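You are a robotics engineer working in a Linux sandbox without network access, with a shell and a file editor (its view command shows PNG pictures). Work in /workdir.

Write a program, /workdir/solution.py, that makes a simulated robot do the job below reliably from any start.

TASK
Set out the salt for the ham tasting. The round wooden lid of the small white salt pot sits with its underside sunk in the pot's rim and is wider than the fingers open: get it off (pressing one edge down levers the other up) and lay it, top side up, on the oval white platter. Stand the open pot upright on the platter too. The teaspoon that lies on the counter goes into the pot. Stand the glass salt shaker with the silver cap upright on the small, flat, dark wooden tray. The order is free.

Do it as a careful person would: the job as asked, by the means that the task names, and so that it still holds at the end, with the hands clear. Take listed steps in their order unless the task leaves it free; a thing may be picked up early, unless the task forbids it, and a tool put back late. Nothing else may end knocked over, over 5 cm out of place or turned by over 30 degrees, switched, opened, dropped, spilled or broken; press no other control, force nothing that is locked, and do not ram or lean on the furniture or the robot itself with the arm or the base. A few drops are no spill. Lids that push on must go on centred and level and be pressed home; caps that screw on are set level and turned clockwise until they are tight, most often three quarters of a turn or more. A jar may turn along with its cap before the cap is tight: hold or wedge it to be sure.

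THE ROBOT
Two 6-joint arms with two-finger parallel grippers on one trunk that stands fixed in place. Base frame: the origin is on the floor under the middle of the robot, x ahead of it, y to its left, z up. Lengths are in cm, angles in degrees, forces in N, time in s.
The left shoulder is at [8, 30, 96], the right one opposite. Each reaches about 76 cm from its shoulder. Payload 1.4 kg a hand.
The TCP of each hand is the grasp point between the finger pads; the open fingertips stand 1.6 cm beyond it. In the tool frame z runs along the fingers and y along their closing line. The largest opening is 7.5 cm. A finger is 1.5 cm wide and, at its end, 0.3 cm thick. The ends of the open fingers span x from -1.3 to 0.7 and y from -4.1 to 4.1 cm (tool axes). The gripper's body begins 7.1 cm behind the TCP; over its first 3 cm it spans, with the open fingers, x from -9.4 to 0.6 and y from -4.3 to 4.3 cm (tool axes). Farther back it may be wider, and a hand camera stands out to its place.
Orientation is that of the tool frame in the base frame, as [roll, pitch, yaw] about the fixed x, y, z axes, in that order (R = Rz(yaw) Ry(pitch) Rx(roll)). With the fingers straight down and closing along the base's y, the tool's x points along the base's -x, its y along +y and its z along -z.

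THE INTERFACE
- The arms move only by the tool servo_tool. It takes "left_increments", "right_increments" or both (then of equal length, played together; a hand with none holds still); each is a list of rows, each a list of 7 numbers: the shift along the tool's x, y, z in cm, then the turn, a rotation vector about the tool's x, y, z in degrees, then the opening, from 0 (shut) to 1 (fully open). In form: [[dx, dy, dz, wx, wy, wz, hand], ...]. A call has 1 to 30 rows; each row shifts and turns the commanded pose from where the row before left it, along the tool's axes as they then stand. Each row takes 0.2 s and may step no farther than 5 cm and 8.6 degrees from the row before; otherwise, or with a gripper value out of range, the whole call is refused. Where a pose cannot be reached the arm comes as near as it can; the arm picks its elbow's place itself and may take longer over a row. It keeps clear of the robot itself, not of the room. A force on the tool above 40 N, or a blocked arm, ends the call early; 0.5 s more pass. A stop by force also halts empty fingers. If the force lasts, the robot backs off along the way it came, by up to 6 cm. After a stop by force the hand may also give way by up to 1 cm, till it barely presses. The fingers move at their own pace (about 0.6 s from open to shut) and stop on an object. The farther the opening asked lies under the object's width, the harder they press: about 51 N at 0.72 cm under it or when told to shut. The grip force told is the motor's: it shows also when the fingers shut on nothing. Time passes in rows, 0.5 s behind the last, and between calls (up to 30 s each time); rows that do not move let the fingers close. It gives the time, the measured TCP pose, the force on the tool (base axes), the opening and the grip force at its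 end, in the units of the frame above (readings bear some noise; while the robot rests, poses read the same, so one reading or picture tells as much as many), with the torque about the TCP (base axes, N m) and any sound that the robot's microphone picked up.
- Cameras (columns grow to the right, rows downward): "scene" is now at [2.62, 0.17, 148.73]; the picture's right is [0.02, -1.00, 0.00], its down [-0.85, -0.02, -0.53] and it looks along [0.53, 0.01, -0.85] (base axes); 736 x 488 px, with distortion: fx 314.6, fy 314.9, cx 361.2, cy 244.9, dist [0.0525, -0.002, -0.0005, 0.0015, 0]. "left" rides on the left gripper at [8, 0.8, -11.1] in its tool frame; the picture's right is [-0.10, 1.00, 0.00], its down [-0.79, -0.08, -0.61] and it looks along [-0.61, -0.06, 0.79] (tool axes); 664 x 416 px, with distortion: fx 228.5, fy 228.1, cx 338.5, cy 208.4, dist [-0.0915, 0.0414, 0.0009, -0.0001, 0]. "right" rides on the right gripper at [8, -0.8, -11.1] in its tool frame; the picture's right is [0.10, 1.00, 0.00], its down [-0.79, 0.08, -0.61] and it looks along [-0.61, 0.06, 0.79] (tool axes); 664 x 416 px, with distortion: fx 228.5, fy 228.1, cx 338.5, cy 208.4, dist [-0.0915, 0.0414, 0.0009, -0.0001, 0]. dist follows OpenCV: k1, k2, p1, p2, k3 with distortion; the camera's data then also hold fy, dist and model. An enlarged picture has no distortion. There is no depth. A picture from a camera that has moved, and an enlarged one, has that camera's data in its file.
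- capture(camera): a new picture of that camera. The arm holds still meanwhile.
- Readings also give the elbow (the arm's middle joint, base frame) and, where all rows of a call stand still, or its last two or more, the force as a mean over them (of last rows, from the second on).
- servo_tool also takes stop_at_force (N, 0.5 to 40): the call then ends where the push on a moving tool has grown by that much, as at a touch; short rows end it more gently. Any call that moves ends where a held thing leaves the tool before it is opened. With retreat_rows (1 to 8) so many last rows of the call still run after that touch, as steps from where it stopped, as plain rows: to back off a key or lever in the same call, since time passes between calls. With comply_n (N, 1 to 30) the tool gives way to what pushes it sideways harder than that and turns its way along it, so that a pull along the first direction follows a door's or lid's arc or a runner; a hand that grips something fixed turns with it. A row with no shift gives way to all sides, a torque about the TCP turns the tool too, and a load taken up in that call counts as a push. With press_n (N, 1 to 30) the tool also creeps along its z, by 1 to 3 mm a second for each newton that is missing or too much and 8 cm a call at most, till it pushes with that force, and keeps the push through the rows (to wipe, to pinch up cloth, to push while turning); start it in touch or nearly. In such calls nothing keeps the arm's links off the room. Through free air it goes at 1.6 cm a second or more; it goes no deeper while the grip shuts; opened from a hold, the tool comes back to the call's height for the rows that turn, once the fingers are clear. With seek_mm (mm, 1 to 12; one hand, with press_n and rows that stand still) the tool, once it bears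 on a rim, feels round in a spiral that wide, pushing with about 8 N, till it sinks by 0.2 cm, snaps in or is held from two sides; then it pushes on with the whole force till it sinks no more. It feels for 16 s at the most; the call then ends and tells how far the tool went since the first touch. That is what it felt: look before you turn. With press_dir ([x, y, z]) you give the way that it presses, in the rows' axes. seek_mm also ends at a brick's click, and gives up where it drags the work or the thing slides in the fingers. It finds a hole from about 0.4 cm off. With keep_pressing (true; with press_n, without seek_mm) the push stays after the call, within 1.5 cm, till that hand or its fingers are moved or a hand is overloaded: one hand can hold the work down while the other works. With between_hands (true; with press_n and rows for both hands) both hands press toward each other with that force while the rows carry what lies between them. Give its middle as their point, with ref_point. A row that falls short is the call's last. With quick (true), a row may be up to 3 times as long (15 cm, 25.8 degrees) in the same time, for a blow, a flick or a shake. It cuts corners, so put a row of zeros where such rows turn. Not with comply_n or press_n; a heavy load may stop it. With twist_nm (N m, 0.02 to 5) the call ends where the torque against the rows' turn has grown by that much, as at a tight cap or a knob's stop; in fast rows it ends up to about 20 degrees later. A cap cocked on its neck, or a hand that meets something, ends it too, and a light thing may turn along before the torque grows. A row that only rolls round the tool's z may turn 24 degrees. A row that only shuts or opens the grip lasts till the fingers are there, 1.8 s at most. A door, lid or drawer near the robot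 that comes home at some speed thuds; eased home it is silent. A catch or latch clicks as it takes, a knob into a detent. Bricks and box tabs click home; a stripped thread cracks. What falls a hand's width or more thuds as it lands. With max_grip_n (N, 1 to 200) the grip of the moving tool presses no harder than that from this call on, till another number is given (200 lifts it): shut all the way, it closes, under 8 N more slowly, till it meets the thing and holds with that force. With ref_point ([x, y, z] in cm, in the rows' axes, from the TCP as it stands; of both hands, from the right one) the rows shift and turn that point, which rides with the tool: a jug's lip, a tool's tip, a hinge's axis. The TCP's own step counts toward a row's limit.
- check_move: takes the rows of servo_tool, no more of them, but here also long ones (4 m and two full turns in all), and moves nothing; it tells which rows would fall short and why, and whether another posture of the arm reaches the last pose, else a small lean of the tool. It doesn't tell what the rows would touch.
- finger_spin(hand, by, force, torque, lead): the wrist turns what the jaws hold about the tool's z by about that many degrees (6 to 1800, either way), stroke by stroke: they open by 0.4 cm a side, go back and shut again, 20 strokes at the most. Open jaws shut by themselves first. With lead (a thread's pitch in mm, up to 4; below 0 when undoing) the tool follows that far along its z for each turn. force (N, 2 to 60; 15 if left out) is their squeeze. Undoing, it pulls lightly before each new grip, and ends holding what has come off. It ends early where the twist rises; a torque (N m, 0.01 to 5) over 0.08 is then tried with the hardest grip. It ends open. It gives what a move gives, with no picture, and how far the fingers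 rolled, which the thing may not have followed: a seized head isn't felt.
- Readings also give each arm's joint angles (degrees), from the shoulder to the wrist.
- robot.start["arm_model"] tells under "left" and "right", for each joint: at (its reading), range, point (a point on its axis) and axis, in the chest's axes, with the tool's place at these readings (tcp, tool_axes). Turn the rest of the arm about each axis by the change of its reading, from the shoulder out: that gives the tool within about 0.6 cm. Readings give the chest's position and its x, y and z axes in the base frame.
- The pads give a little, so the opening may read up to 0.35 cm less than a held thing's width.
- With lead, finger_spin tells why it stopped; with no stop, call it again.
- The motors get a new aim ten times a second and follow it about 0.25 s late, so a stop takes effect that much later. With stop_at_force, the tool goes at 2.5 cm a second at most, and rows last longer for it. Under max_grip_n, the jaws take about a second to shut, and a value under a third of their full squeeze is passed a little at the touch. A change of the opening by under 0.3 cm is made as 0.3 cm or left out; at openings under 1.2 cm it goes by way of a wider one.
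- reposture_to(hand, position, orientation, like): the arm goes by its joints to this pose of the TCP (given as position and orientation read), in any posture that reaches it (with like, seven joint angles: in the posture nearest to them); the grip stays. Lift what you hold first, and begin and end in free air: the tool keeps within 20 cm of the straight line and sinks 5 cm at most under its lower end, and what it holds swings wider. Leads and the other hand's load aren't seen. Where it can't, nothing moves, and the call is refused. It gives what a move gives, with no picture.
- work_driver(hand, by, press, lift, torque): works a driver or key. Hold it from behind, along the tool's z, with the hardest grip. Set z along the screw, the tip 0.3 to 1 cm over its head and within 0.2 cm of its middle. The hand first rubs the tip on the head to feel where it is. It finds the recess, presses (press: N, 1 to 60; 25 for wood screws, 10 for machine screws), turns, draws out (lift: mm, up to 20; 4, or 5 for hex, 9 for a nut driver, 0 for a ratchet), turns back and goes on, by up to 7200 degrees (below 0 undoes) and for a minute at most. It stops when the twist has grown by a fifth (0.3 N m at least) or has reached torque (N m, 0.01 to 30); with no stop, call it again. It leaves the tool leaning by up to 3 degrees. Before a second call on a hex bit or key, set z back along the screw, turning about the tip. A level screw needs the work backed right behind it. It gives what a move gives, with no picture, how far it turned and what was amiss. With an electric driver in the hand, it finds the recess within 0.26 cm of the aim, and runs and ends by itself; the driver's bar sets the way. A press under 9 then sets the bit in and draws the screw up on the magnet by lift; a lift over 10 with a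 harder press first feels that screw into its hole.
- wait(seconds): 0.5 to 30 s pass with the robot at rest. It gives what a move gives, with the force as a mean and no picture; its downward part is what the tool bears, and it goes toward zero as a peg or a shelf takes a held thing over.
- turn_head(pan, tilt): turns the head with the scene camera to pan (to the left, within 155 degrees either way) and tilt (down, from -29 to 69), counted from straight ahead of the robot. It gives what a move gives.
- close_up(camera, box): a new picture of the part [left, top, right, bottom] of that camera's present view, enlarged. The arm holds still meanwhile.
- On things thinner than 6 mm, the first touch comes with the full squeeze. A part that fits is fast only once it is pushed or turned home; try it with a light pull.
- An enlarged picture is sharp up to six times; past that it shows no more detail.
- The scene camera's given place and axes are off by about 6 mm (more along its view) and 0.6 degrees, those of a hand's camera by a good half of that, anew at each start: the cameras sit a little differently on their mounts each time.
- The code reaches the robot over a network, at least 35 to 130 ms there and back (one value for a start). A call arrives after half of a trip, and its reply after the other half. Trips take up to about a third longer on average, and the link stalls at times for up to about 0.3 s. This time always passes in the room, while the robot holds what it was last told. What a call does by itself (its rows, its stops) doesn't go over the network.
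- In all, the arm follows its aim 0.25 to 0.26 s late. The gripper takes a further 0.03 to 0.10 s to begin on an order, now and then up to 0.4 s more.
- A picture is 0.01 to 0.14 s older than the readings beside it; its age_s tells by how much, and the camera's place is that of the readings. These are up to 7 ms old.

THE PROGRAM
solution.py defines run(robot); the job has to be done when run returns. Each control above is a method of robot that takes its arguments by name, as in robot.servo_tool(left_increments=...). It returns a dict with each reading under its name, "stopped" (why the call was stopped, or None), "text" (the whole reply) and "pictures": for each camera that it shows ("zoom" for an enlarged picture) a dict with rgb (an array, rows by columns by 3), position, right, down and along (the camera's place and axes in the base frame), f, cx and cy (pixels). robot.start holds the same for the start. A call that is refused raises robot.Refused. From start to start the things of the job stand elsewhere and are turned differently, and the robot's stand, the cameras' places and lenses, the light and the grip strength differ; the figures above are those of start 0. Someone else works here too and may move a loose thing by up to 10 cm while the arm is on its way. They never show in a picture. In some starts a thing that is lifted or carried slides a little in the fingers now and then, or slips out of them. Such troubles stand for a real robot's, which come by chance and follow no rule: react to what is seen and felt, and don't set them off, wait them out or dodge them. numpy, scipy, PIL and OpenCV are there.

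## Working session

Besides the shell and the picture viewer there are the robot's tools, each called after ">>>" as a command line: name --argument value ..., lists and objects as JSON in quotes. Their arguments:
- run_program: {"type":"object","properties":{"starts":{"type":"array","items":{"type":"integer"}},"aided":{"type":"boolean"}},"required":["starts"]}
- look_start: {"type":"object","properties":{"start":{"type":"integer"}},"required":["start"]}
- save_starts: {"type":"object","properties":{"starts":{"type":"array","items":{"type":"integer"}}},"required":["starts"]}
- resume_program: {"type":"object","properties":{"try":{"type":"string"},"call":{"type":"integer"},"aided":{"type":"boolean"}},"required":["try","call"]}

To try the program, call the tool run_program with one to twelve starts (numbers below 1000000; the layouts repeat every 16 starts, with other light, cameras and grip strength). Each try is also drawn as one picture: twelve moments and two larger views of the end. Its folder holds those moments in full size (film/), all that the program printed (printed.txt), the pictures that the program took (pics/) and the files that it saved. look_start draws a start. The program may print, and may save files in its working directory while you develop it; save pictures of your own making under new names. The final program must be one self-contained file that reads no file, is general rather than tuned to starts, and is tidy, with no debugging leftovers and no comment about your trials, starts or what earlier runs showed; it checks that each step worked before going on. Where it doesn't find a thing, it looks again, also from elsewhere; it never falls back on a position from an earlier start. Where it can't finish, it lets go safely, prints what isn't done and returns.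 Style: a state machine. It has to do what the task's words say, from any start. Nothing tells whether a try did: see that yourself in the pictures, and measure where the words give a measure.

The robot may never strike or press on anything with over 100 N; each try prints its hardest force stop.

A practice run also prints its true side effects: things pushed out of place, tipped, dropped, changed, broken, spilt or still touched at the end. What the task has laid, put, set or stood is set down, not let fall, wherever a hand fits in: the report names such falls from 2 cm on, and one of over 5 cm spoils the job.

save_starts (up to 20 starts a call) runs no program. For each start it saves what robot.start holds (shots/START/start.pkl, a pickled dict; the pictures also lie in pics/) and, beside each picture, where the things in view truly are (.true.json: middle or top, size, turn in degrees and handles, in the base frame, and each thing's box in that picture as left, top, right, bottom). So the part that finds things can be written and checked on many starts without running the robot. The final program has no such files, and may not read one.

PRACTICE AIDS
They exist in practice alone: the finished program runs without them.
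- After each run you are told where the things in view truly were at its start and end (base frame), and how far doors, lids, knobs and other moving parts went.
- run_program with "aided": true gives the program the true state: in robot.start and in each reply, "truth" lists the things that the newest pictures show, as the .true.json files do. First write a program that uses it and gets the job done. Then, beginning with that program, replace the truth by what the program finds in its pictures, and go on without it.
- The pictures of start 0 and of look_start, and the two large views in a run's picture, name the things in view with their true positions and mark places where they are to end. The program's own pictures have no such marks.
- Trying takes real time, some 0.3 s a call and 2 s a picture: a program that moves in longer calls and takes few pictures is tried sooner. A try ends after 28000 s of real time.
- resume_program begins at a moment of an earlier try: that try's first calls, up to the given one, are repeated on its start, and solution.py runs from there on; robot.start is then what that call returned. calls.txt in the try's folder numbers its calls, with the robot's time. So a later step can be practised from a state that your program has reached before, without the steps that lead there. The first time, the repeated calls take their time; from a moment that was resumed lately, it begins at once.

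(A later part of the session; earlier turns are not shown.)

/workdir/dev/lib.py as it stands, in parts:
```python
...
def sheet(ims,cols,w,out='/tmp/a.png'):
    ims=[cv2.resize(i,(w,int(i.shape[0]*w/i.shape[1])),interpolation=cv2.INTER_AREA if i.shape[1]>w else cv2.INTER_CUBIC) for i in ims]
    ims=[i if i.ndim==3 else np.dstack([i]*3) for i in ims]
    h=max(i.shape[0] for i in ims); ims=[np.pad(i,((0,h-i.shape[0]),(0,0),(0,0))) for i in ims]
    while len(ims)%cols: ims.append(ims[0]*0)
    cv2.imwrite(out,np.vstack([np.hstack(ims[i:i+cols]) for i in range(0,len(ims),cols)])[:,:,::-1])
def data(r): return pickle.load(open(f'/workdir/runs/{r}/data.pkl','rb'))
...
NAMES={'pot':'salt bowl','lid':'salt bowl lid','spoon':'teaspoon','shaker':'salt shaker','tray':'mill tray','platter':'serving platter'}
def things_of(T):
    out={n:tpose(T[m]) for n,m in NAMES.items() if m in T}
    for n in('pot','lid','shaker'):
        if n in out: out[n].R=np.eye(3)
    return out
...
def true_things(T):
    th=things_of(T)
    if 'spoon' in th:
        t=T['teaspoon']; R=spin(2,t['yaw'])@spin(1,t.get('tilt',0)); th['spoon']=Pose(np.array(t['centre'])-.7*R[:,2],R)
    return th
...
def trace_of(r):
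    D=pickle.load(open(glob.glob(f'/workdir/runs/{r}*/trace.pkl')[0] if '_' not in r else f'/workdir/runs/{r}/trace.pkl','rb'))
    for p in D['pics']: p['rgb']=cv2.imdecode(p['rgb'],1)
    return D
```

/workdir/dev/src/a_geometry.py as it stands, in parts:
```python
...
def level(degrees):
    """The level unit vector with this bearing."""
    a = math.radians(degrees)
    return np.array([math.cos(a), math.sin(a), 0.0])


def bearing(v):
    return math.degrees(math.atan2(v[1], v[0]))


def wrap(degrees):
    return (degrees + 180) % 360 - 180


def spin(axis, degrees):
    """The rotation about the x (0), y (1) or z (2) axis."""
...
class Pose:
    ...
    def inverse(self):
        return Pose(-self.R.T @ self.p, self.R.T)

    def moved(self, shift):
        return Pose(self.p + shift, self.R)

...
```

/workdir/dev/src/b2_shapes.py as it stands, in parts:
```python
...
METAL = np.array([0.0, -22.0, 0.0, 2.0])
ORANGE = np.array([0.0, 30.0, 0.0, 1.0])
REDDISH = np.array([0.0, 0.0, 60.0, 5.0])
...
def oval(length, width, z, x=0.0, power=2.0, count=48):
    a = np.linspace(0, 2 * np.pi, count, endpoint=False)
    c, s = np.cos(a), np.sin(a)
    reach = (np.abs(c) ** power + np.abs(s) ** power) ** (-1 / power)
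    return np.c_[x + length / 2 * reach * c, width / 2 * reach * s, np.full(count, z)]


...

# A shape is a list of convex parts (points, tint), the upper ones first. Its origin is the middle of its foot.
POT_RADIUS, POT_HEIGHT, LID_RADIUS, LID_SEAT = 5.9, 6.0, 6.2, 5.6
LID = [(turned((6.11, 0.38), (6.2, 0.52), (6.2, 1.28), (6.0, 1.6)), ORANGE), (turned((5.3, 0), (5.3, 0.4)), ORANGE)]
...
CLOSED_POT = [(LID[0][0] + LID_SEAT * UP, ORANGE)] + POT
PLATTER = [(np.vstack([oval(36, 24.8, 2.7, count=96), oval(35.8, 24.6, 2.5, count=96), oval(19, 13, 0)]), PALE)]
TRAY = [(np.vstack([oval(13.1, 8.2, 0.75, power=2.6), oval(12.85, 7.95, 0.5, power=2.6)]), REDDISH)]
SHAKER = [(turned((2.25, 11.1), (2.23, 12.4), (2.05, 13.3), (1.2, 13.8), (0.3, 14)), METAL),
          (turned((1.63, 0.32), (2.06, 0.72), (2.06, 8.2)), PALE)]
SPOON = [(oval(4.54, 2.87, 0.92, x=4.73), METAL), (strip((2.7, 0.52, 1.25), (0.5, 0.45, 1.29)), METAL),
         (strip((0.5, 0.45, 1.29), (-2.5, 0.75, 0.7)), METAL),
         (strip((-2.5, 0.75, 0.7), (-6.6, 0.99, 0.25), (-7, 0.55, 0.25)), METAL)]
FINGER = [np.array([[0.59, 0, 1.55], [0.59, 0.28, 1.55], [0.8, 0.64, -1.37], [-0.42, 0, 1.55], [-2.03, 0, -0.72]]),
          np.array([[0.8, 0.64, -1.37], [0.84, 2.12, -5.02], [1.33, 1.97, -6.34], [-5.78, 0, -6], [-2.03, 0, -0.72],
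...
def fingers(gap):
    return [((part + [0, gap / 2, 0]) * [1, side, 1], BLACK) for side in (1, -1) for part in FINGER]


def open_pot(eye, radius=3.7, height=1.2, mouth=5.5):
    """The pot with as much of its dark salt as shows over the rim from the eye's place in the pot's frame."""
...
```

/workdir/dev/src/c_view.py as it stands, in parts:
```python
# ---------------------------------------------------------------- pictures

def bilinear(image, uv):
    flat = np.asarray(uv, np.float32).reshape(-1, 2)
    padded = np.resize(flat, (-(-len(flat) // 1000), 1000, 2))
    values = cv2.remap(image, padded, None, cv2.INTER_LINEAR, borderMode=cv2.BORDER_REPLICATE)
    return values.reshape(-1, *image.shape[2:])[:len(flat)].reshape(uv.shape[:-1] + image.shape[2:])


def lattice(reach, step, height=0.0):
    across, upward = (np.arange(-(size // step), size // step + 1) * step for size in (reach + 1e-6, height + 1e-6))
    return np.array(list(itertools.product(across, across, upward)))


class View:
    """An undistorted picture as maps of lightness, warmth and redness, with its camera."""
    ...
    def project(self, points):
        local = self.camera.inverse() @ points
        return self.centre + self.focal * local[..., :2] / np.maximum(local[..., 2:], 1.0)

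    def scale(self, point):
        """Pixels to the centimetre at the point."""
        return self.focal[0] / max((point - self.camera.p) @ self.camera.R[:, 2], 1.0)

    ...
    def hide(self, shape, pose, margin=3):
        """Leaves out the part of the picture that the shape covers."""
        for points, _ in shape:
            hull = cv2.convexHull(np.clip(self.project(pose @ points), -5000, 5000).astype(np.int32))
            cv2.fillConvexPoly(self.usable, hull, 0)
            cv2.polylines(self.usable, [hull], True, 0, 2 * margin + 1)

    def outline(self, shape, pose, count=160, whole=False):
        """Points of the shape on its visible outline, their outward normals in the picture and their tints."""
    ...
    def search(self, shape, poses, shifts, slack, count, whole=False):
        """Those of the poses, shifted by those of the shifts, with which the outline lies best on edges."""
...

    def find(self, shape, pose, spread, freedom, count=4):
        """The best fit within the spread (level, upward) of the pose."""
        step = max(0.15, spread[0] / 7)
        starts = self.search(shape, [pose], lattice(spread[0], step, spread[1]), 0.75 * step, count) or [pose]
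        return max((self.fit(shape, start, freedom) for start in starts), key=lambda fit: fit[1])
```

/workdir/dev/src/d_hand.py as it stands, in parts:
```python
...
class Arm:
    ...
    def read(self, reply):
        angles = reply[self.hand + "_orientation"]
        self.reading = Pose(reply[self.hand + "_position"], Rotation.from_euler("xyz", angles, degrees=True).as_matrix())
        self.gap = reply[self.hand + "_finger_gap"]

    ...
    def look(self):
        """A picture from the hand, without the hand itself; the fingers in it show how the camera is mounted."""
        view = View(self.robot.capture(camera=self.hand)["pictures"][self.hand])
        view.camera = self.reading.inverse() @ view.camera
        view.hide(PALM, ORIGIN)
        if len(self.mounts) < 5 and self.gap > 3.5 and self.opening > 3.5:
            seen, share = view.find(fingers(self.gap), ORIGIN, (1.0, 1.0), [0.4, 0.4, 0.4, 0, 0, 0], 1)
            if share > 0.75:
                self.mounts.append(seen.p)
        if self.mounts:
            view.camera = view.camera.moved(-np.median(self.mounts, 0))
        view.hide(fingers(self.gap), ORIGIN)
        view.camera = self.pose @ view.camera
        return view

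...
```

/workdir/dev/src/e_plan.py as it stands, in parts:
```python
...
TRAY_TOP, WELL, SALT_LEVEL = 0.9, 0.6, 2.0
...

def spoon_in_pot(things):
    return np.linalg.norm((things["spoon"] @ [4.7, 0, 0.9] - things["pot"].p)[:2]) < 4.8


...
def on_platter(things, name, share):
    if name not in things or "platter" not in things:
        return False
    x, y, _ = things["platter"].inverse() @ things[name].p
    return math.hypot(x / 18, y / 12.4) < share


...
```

View /workdir/runs/015_start8/seq.png

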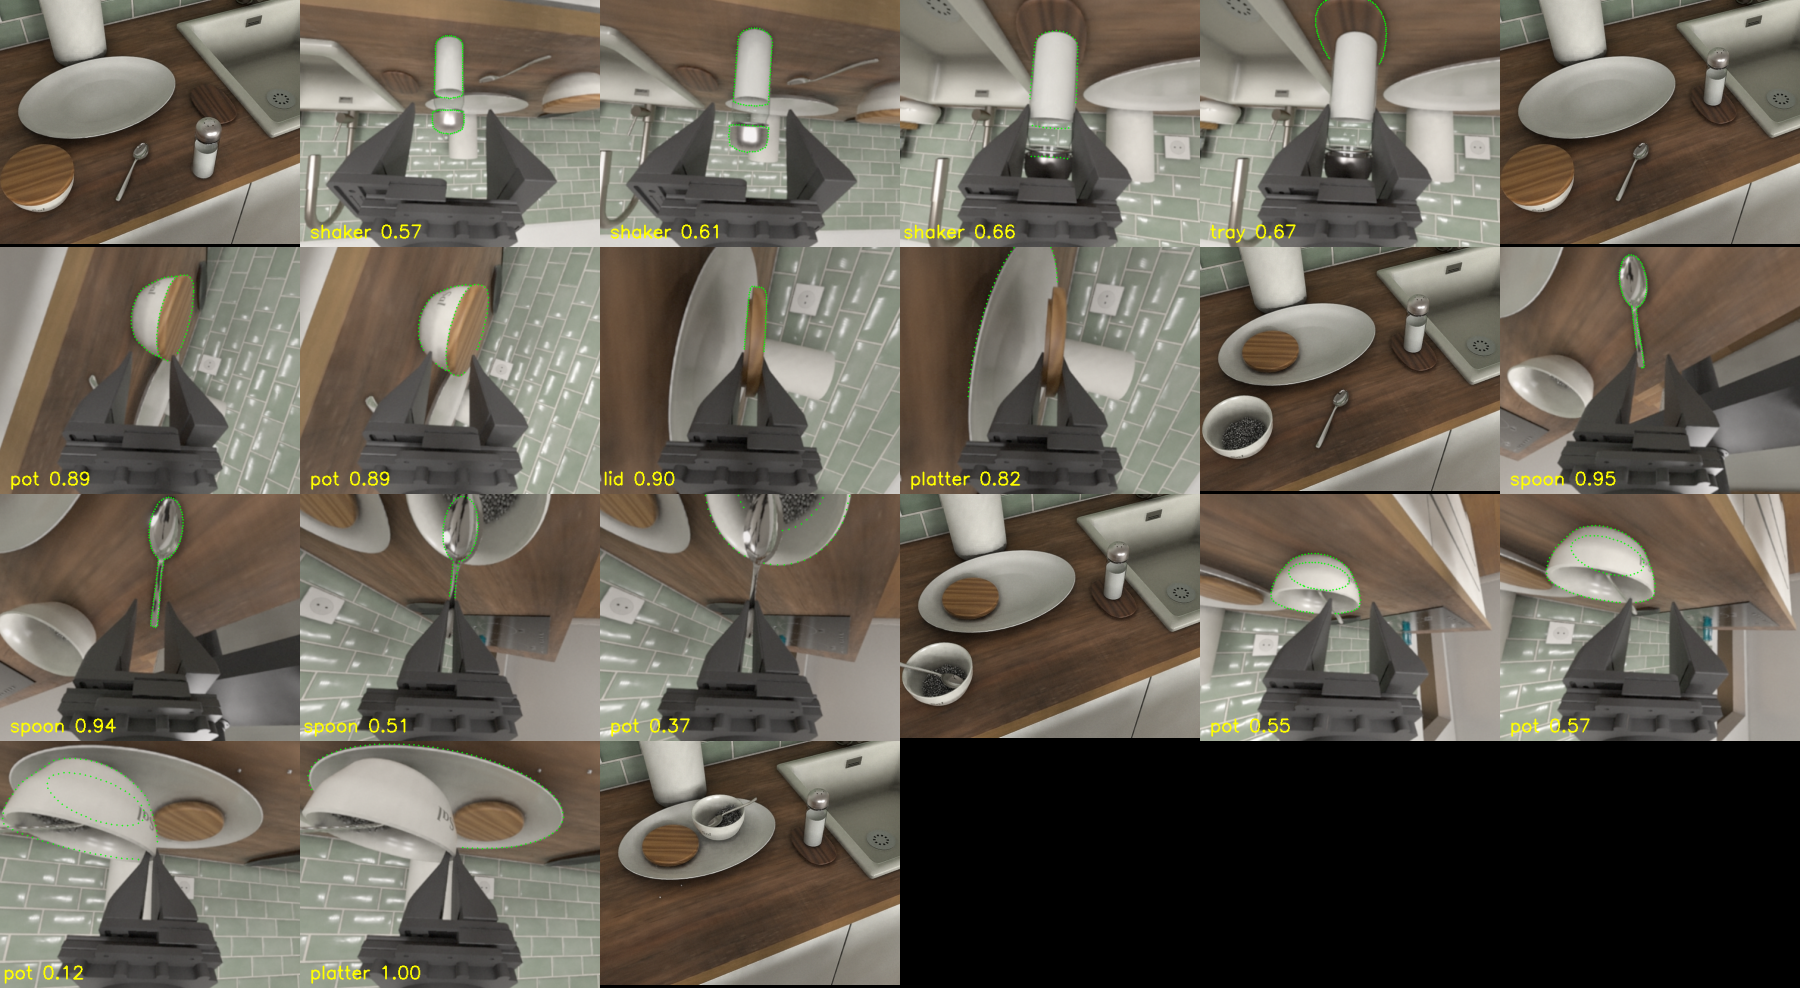

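```bash
cd /workdir/dev; ls -l --time-style=full-iso ../runs/015_start8/trace.pkl src/g_job.py; python -c "
from lib import *
D=trace_of('015_start8')
for r in D['recs']:
    if r['tag']=='held': print(r['name'],'known',r['known'][0],'seen',r['seen'][0],'tcp',r['tcp'][0],'true',r['T'][NAMES[r['name']]]['centre'], 'local',Pose(*r['tcp']).inverse()@r['known'][0],Pose(*r['tcp']).inverse()@r['seen'][0])
"
```

```text
-rw-r--r-- 1 agent agent 11170178 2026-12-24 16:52:56.817589809 +0000 ../runs/015_start8/trace.pkl
-rw-r--r-- 1 agent agent    10575 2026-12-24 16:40:27.421589809 +0000 src/g_job.py
shaker known [ 49.07 -37.64  93.17] seen [ 48.78 -37.72  93.51] tcp [ 49.26 -37.72 101.11] true [49.3, -37.5, 99.3] local [5.88 0.05 5.33] [ 5.83 -0.07  4.9 ]
lid known [59.85 -9.84 96.04] seen [ 57.41 -10.61  96.68] tcp [ 55.79 -11.28  98.18] true [60.1, -9.6, 96.7] local [-0.08 -0.8   4.74] [ 0.05 -0.93  2.11]
spoon known [ 46.51   4.08 102.16] seen [ 47.32   4.97 101.21] tcp [ 46.33   4.3  104.8 ] true [46.4, 3.7, 102.2] local [1.83 0.16 1.91] [1.58 0.24 3.43]
pot known [ 56.01 -22.28  94.86] seen [ 56.59 -22.14  93.48] tcp [ 55.92 -16.97 100.33] true [56.5, -21.2, 96.7] local [ 4.29 -5.18  3.58] [ 4.8 -5.1  5. ]
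```

```bash
cd /workdir/dev; cat > src/f_head.py <<'E'
# ---------------------------------------------------------------- finding the things from the head

STANDING, LYING = [1, 1, 1, 0, 0, 0], [1, 1, 0.7, 0, 0, 10]
SURE = 0.85


def scan(view, shape, middle, before, step, turns=(0,)):
    """The best fit near the earlier pose or, failing that, anywhere on the counter around the middle."""
    freedom = LYING if len(turns) > 1 else STANDING
    fits = [view.find(shape, [before], (1.5, 1.5, 0), freedom, 2)] if before else []
    if not fits or fits[0][1] < SURE:
        tiles = [Pose(middle + [x, y, 0], spin(2, turn)) for x in (-12, 12) for y in (-36, -12, 12, 36) for turn in turns]
        starts = view.search(shape, tiles, lattice((12, 12, 0), step), 0.75 * step, 6, whole=True)
        fits += [view.fit(shape, view.fit(shape, start, freedom)[0], freedom) for start in starts]
    return max(fits, key=lambda fit: fit[1], default=(None, 0.0))


def slid_to(view, pose, height):
    """The pose moved along its line of sight to the height."""
    ray = pose.p - view.camera.p
    return Pose(view.camera.p + ray * (height - view.camera.p[2]) / ray[2], pose.R)


class Survey:
    """The things in one picture from the head. What has been found is left out of the search for the rest."""

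    def __init__(self, view, middle, before):
        self.view, self.middle, self.before, self.things = view, middle, before, {}
        self.look_for("platter", PLATTER, 0.5, 1.5, range(0, 180, 20))
        self.look_for("shaker", SHAKER, 0.5, 0.6)
        if not self.find_open_pot():
            if self.look_for("pot", CLOSED_POT, 0.6, 0.8):
                self.things["lid"] = self.things["pot"].moved(LID_SEAT * UP)
        if "lid" not in self.things:
            self.look_for("lid", LID, 0.55, 0.8)
        if "spoon" not in self.things:
            self.look_for("spoon", SPOON, 0.7, 0.65, range(0, 360, 10))
        self.find_tray()

    def look_for(self, name, shape, least, step, turns=(0,)):
        return self.note(name, shape, *scan(self.view, shape, self.middle, self.before.get(name), step, turns), least)

    def note(self, name, shape, pose, share, least):
        trace_head(name, self.view, shape, pose, share, least)
        if share < least:
            return False
        if name != "platter":
            self.view.hide(shape, pose, 2)
        self.things[name] = slid_to(self.view, pose, COUNTER)
        if name != "platter" and on_platter(self.things, name, 0.9):
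            self.things[name] = slid_to(self.view, pose, COUNTER + WELL)
        return True

    def find_open_pot(self):
        fits = []
        for x, y in itertools.product((-18, -6, 6, 18), (-36, -12, 12, 36)):
            tile = Pose(self.middle + [x, y, 0])
            shape = open_pot(self.view.camera.p - tile.p)
            for start in self.view.search(shape, [tile], lattice((6, 12, 0), 0.7), 0.5, 1, whole=True):
                fits.append(self.view.fit(open_pot(self.view.camera.p - start.p), start, STANDING))
        pose, share = max(fits, key=lambda fit: fit[1])
        shape = open_pot(self.view.camera.p - pose.p)
        if share < 0.5 or self.view.fit(CLOSED_POT, pose, STANDING)[1] > share:
            trace_head("open", self.view, shape, pose, share, 2)
            return False
        leaning = [spoon_leaning(pose.p, heading, reach) for heading in range(0, 360, 8) for reach in (1.5, 3.5)]
        spoon, fit = self.view.find(STEEL_SPOON, leaning, (1.5, 1.5, 0), [0.6, 0.6, 0.4, 4, 4, 5], 10, 0.35)
        self.note("pot", shape, pose, share, 0.5)
        trace_head("dipped", self.view, STEEL_SPOON, spoon, fit, 0.6)
        if fit > 0.6:
            self.things["spoon"] = spoon.moved(self.things["pot"].p - pose.p)
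        return True

    def find_tray(self):
        """The tray's outline is faint, so everything that is not wood is left out first."""
        if "platter" not in self.things:
            return
        maps = cv2.GaussianBlur(self.view.maps, (0, 0), 2.5)
        counter = np.median(bilinear(maps, self.view.project(self.things["platter"] @ oval(44, 33, 0))), 0)
        wood = np.all(maps[..., 1:] > counter[1:] - [0.07, 0.016], axis=-1).astype(np.uint8)
        self.view.usable *= cv2.erode(cv2.dilate(wood, np.ones((3, 3))), np.ones((9, 9)))
        self.look_for("tray", TRAY, 0.58, 0.6, range(0, 180, 15))


class Head:
    def __init__(self, robot):
        self.robot, self.pan, self.wide = robot, None, None

    def turn(self, pan):
        if self.pan is None or abs(pan - self.pan) > 6:
            self.robot.turn_head(pan=float(pan), tilt=48)
            self.pan, self.wide = pan, View(self.robot.capture(camera="scene")["pictures"]["scene"])

    def enlarge(self, point, reach):
        """A picture of what lies within the reach before and behind the point, and half as much again aside."""
        size = np.array(self.wide.rgb.shape[1::-1])
        half = np.minimum(np.array([1.5, 1]) * reach * self.wide.scale(point), size / 2)
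        corner = np.clip(self.wide.project(point) - half, 0, size - 2 * half)
        box = [int(value) for value in (*corner, *(corner + 2 * half))]
        return View(self.robot.close_up(camera="scene", box=box)["pictures"]["zoom"])

    def find_platter(self):
        for pan in (0, -30, 30):
            self.turn(pan)
            pose, share = scan(self.wide, PLATTER, 62 * level(pan) + COUNTER * UP, None, 1.5, range(0, 180, 20))
            if share > 0.55:
                return slid_to(self.wide, pose, COUNTER)
        return None

    def survey(self, before, wanted=THINGS):
        """Finds the things anew; for a wanted one that is missing it looks farther to both sides."""
        platter, things = before.get("platter") or self.find_platter(), {}
        for aside, reach in ((0, 28), (16, 24), (-16, 24)) if platter else ():
            middle = platter.p + [-12, aside - 8, 0]
            self.turn(bearing(middle))
            things = {**Survey(self.enlarge(middle, reach), middle, before).things, **things}
            if set(wanted) <= set(things):
                break
        return things


E
python - <<'E'
def sub(f,*pairs):
    s=open(f).read()
    for a,b in zip(pairs[::2],pairs[1::2]):
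        assert s.count(a)==1,(f,a,s.count(a)); s=s.replace(a,b)
    open(f,'w').write(s)
sub('src/c_view.py',
'''def lattice(reach, step, height=0.0):
    across, upward = (np.arange(-(size // step), size // step + 1) * step for size in (reach + 1e-6, height + 1e-6))
    return np.array(list(itertools.product(across, across, upward)))''',
'''def lattice(reaches, step):
    counts = (int(reach / step + 1e-6) for reach in reaches)
    return step * np.array(list(itertools.product(*(range(-n, n + 1) for n in counts))), float)''',
'''    def find(self, shape, pose, spread, freedom, count=4):
        """The best fit within the spread (level, upward) of the pose."""
        step = max(0.15, spread[0] / 7)
        starts = self.search(shape, [pose], lattice(spread[0], step, spread[1]), 0.75 * step, count) or [pose]
''','''    def find(self, shape, poses, spread, freedom, count=4, step=None):
        """The best fit within the spread (along x, y and z) of any of the poses."""
        step = step or max(0.15, max(spread) / 7)
        starts = self.search(shape, poses, lattice(spread, step), 0.75 * step, count) or poses[:1]
''')
sub('src/d_hand.py','view.find(fingers(self.gap), ORIGIN, (1.0, 1.0),','view.find(fingers(self.gap), [ORIGIN], (1, 1, 1),')
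sub('src/b2_shapes.py','FINGER = [np','STEEL_SPOON = [(points, STEEL) for points, _ in SPOON]\nFINGER = [np',
'ORANGE = np','STEEL = np.array([0.0, -15.0, 0.0, 4.0])\nORANGE = np',
'# A shape is a list','THINGS = ("platter", "tray", "shaker", "lid", "spoon", "pot")\n# A shape is a list')
sub('src/e_plan.py','def spoon_in_pot(things):','''def spoon_leaning(foot, heading, reach):
    """The spoon at rest on the pot's rim, with its tip so far beyond the pot's middle."""
    R = spin(2, heading) @ spin(1, math.degrees(math.atan2(4.4, reach + 5.5)))
    return Pose(foot + reach * level(heading) + 1.6 * UP - R @ [7, 0, 0.8], R)


def spoon_in_pot(things):''')
E
cat > ed.py <<'E'
def sub(f,*pairs):
    f='/workdir/dev/'+f
    s=open(f).read()
    for a,b in zip(pairs[::2],pairs[1::2]):
        assert s.count(a)==1,(f,a,s.count(a)); s=s.replace(a,b)
    open(f,'w').write(s)
def cut(f,a,b,new):
    f='/workdir/dev/'+f
    s=open(f).read(); i=s.index(a); j=s.index(b,i) if b else len(s); open(f,'w').write(s[:i]+new+s[j:])
E
cat >> lib.py <<'E'

HT=[]
def trace_head(name,view,shape,pose,share,least): HT.append((name,shape,pose,share,least))
def head_image(v,ht):
    im=np.clip(255*(v.rgb/255)**.7,0,255).astype(np.uint8)
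    for name,shape,pose,share,least in ht:
        if pose is None or share<least: continue
        for q in v.project(pose@v.outline(shape,pose,90,True)[0]): cv2.circle(im,(int(q[0]),int(q[1])),1,(255,0,255) if name=='dipped' else (0,255,0),-1)
    return im
def head_line(th,T,ht):
    tt=true_things(T); o=' '.join('%s %.2f%s'%(n[:4],s,'' if s>=l else '-') for n,_,_,s,l in ht)+' | err'
    for n in THINGS:
        if n not in th: o+=' NO-'+n
        elif n in tt: o+=' %.1f'%np.linalg.norm((th[n].p-tt[n].p)[:2])+('/%.0f'%wrap(bearing(th[n].R[:,0])-bearing(tt[n].R[:,0])) if n=='spoon' else '')
    return o
E
cat > h3.py <<'E'
from lib import *
import time
R=['012_start8','012_start9']+['013_start%d'%s for s in (17,18,19,20,21,22,23,26)]
S=[(r,data(r)['pics']['all'],data(r)['truth']) for r in R]
D=trace_of('015_start8'); S+=[('015',D['pics'][r['pic']],r['T']) for r in D['recs'] if r['tag']=='survey'][1:]
ims=[]
for r,p,T in S:
    HT.clear(); t=time.time(); v=View(p); th=Survey(v,things_of(T)['platter'].p+[-12,-8,0],{}).things
    print(r,'%.0fs'%(time.time()-t),head_line(th,T,HT)); ims.append(head_image(v,HT))
sheet(ims[-6:],3,600)
for r in R:
    v=View(data(r)['pics']['scene']); print('%.2f'%scan(v,PLATTER,62*level(0)+90*UP,None,1.5,range(0,180,20))[1],end=' ')
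E
python h3.py
```

```text
012_start8 12s plat 1.00 shak 0.95 open 0.37- pot 0.88 spoo 0.99 tray 0.85 | err 0.7 0.4 0.4 1.0 0.8/1 1.0
012_start9 9s plat 0.98 shak 0.91 open 0.34- pot 0.93 spoo 0.98 tray 0.84 | err 0.3 0.8 0.5 0.2 0.4/1 0.2
013_start17 9s plat 1.00 shak 0.95 open 0.41- pot 0.94 spoo 0.99 tray 0.84 | err 1.5 1.0 0.8 1.2 1.1/-1 1.2
013_start18 10s plat 0.96 shak 0.79 open 0.40- pot 0.92 spoo 0.99 tray 0.82 | err 0.8 1.1 1.0 0.4 0.7/1 0.4
013_start19 9s plat 0.93 shak 0.67 open 0.44- pot 0.88 spoo 1.00 tray 0.74 | err 1.2 1.3 1.5 1.1 1.0/-0 1.1
013_start20 9s plat 1.00 shak 0.85 open 0.43- pot 0.93 spoo 0.99 tray 0.78 | err 0.8 0.5 0.5 0.7 0.5/-0 0.7
013_start21 9s plat 0.96 shak 0.90 open 0.37- pot 0.98 spoo 0.99 tray 0.89 | err 0.6 1.0 1.1 0.8 0.8/0 0.8
013_start22 10s plat 0.99 shak 0.96 open 0.38- pot 0.93 spoo 0.98 tray 0.71 | err 0.1 0.4 0.6 0.2 0.2/1 0.2
013_start23 10s plat 0.94 shak 0.80 open 0.39- pot 0.90 spoo 1.00 tray 0.96 | err 0.5 0.4 0.3 0.5 0.5/1 0.5
013_start26 9s plat 0.96 shak 0.89 open 0.48- pot 0.85 spoo 0.99 tray 0.96 | err 1.3 0.9 0.6 1.4 1.3/0 1.4
015 8s plat 1.00 shak 0.64 open 0.38- pot 0.87 spoo 0.99 tray 0.86 | err 0.8 0.4 0.8 1.0 0.8/1 1.0
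015 9s plat 1.00 shak 0.64 pot 0.88 dipp 0.59- lid 0.92 spoo 0.99 tray 0.84 | err 0.8 0.4 0.8 0.7 0.8/1 1.0
015 4s plat 1.00 shak 0.62 pot 0.88 dipp 0.79 lid 0.94 tray 0.83 | err 0.8 0.4 0.8 0.8 0.9/1 1.0
015 4s plat 0.92 shak 0.64 pot 0.76 dipp 0.76 lid 0.98 tray 0.76 | err 0.8 0.4 0.8 0.8 1.3/4 0.7
0.96 0.95 0.97 0.94 0.91 0.96 0.91 0.96 0.91 0.97 
```

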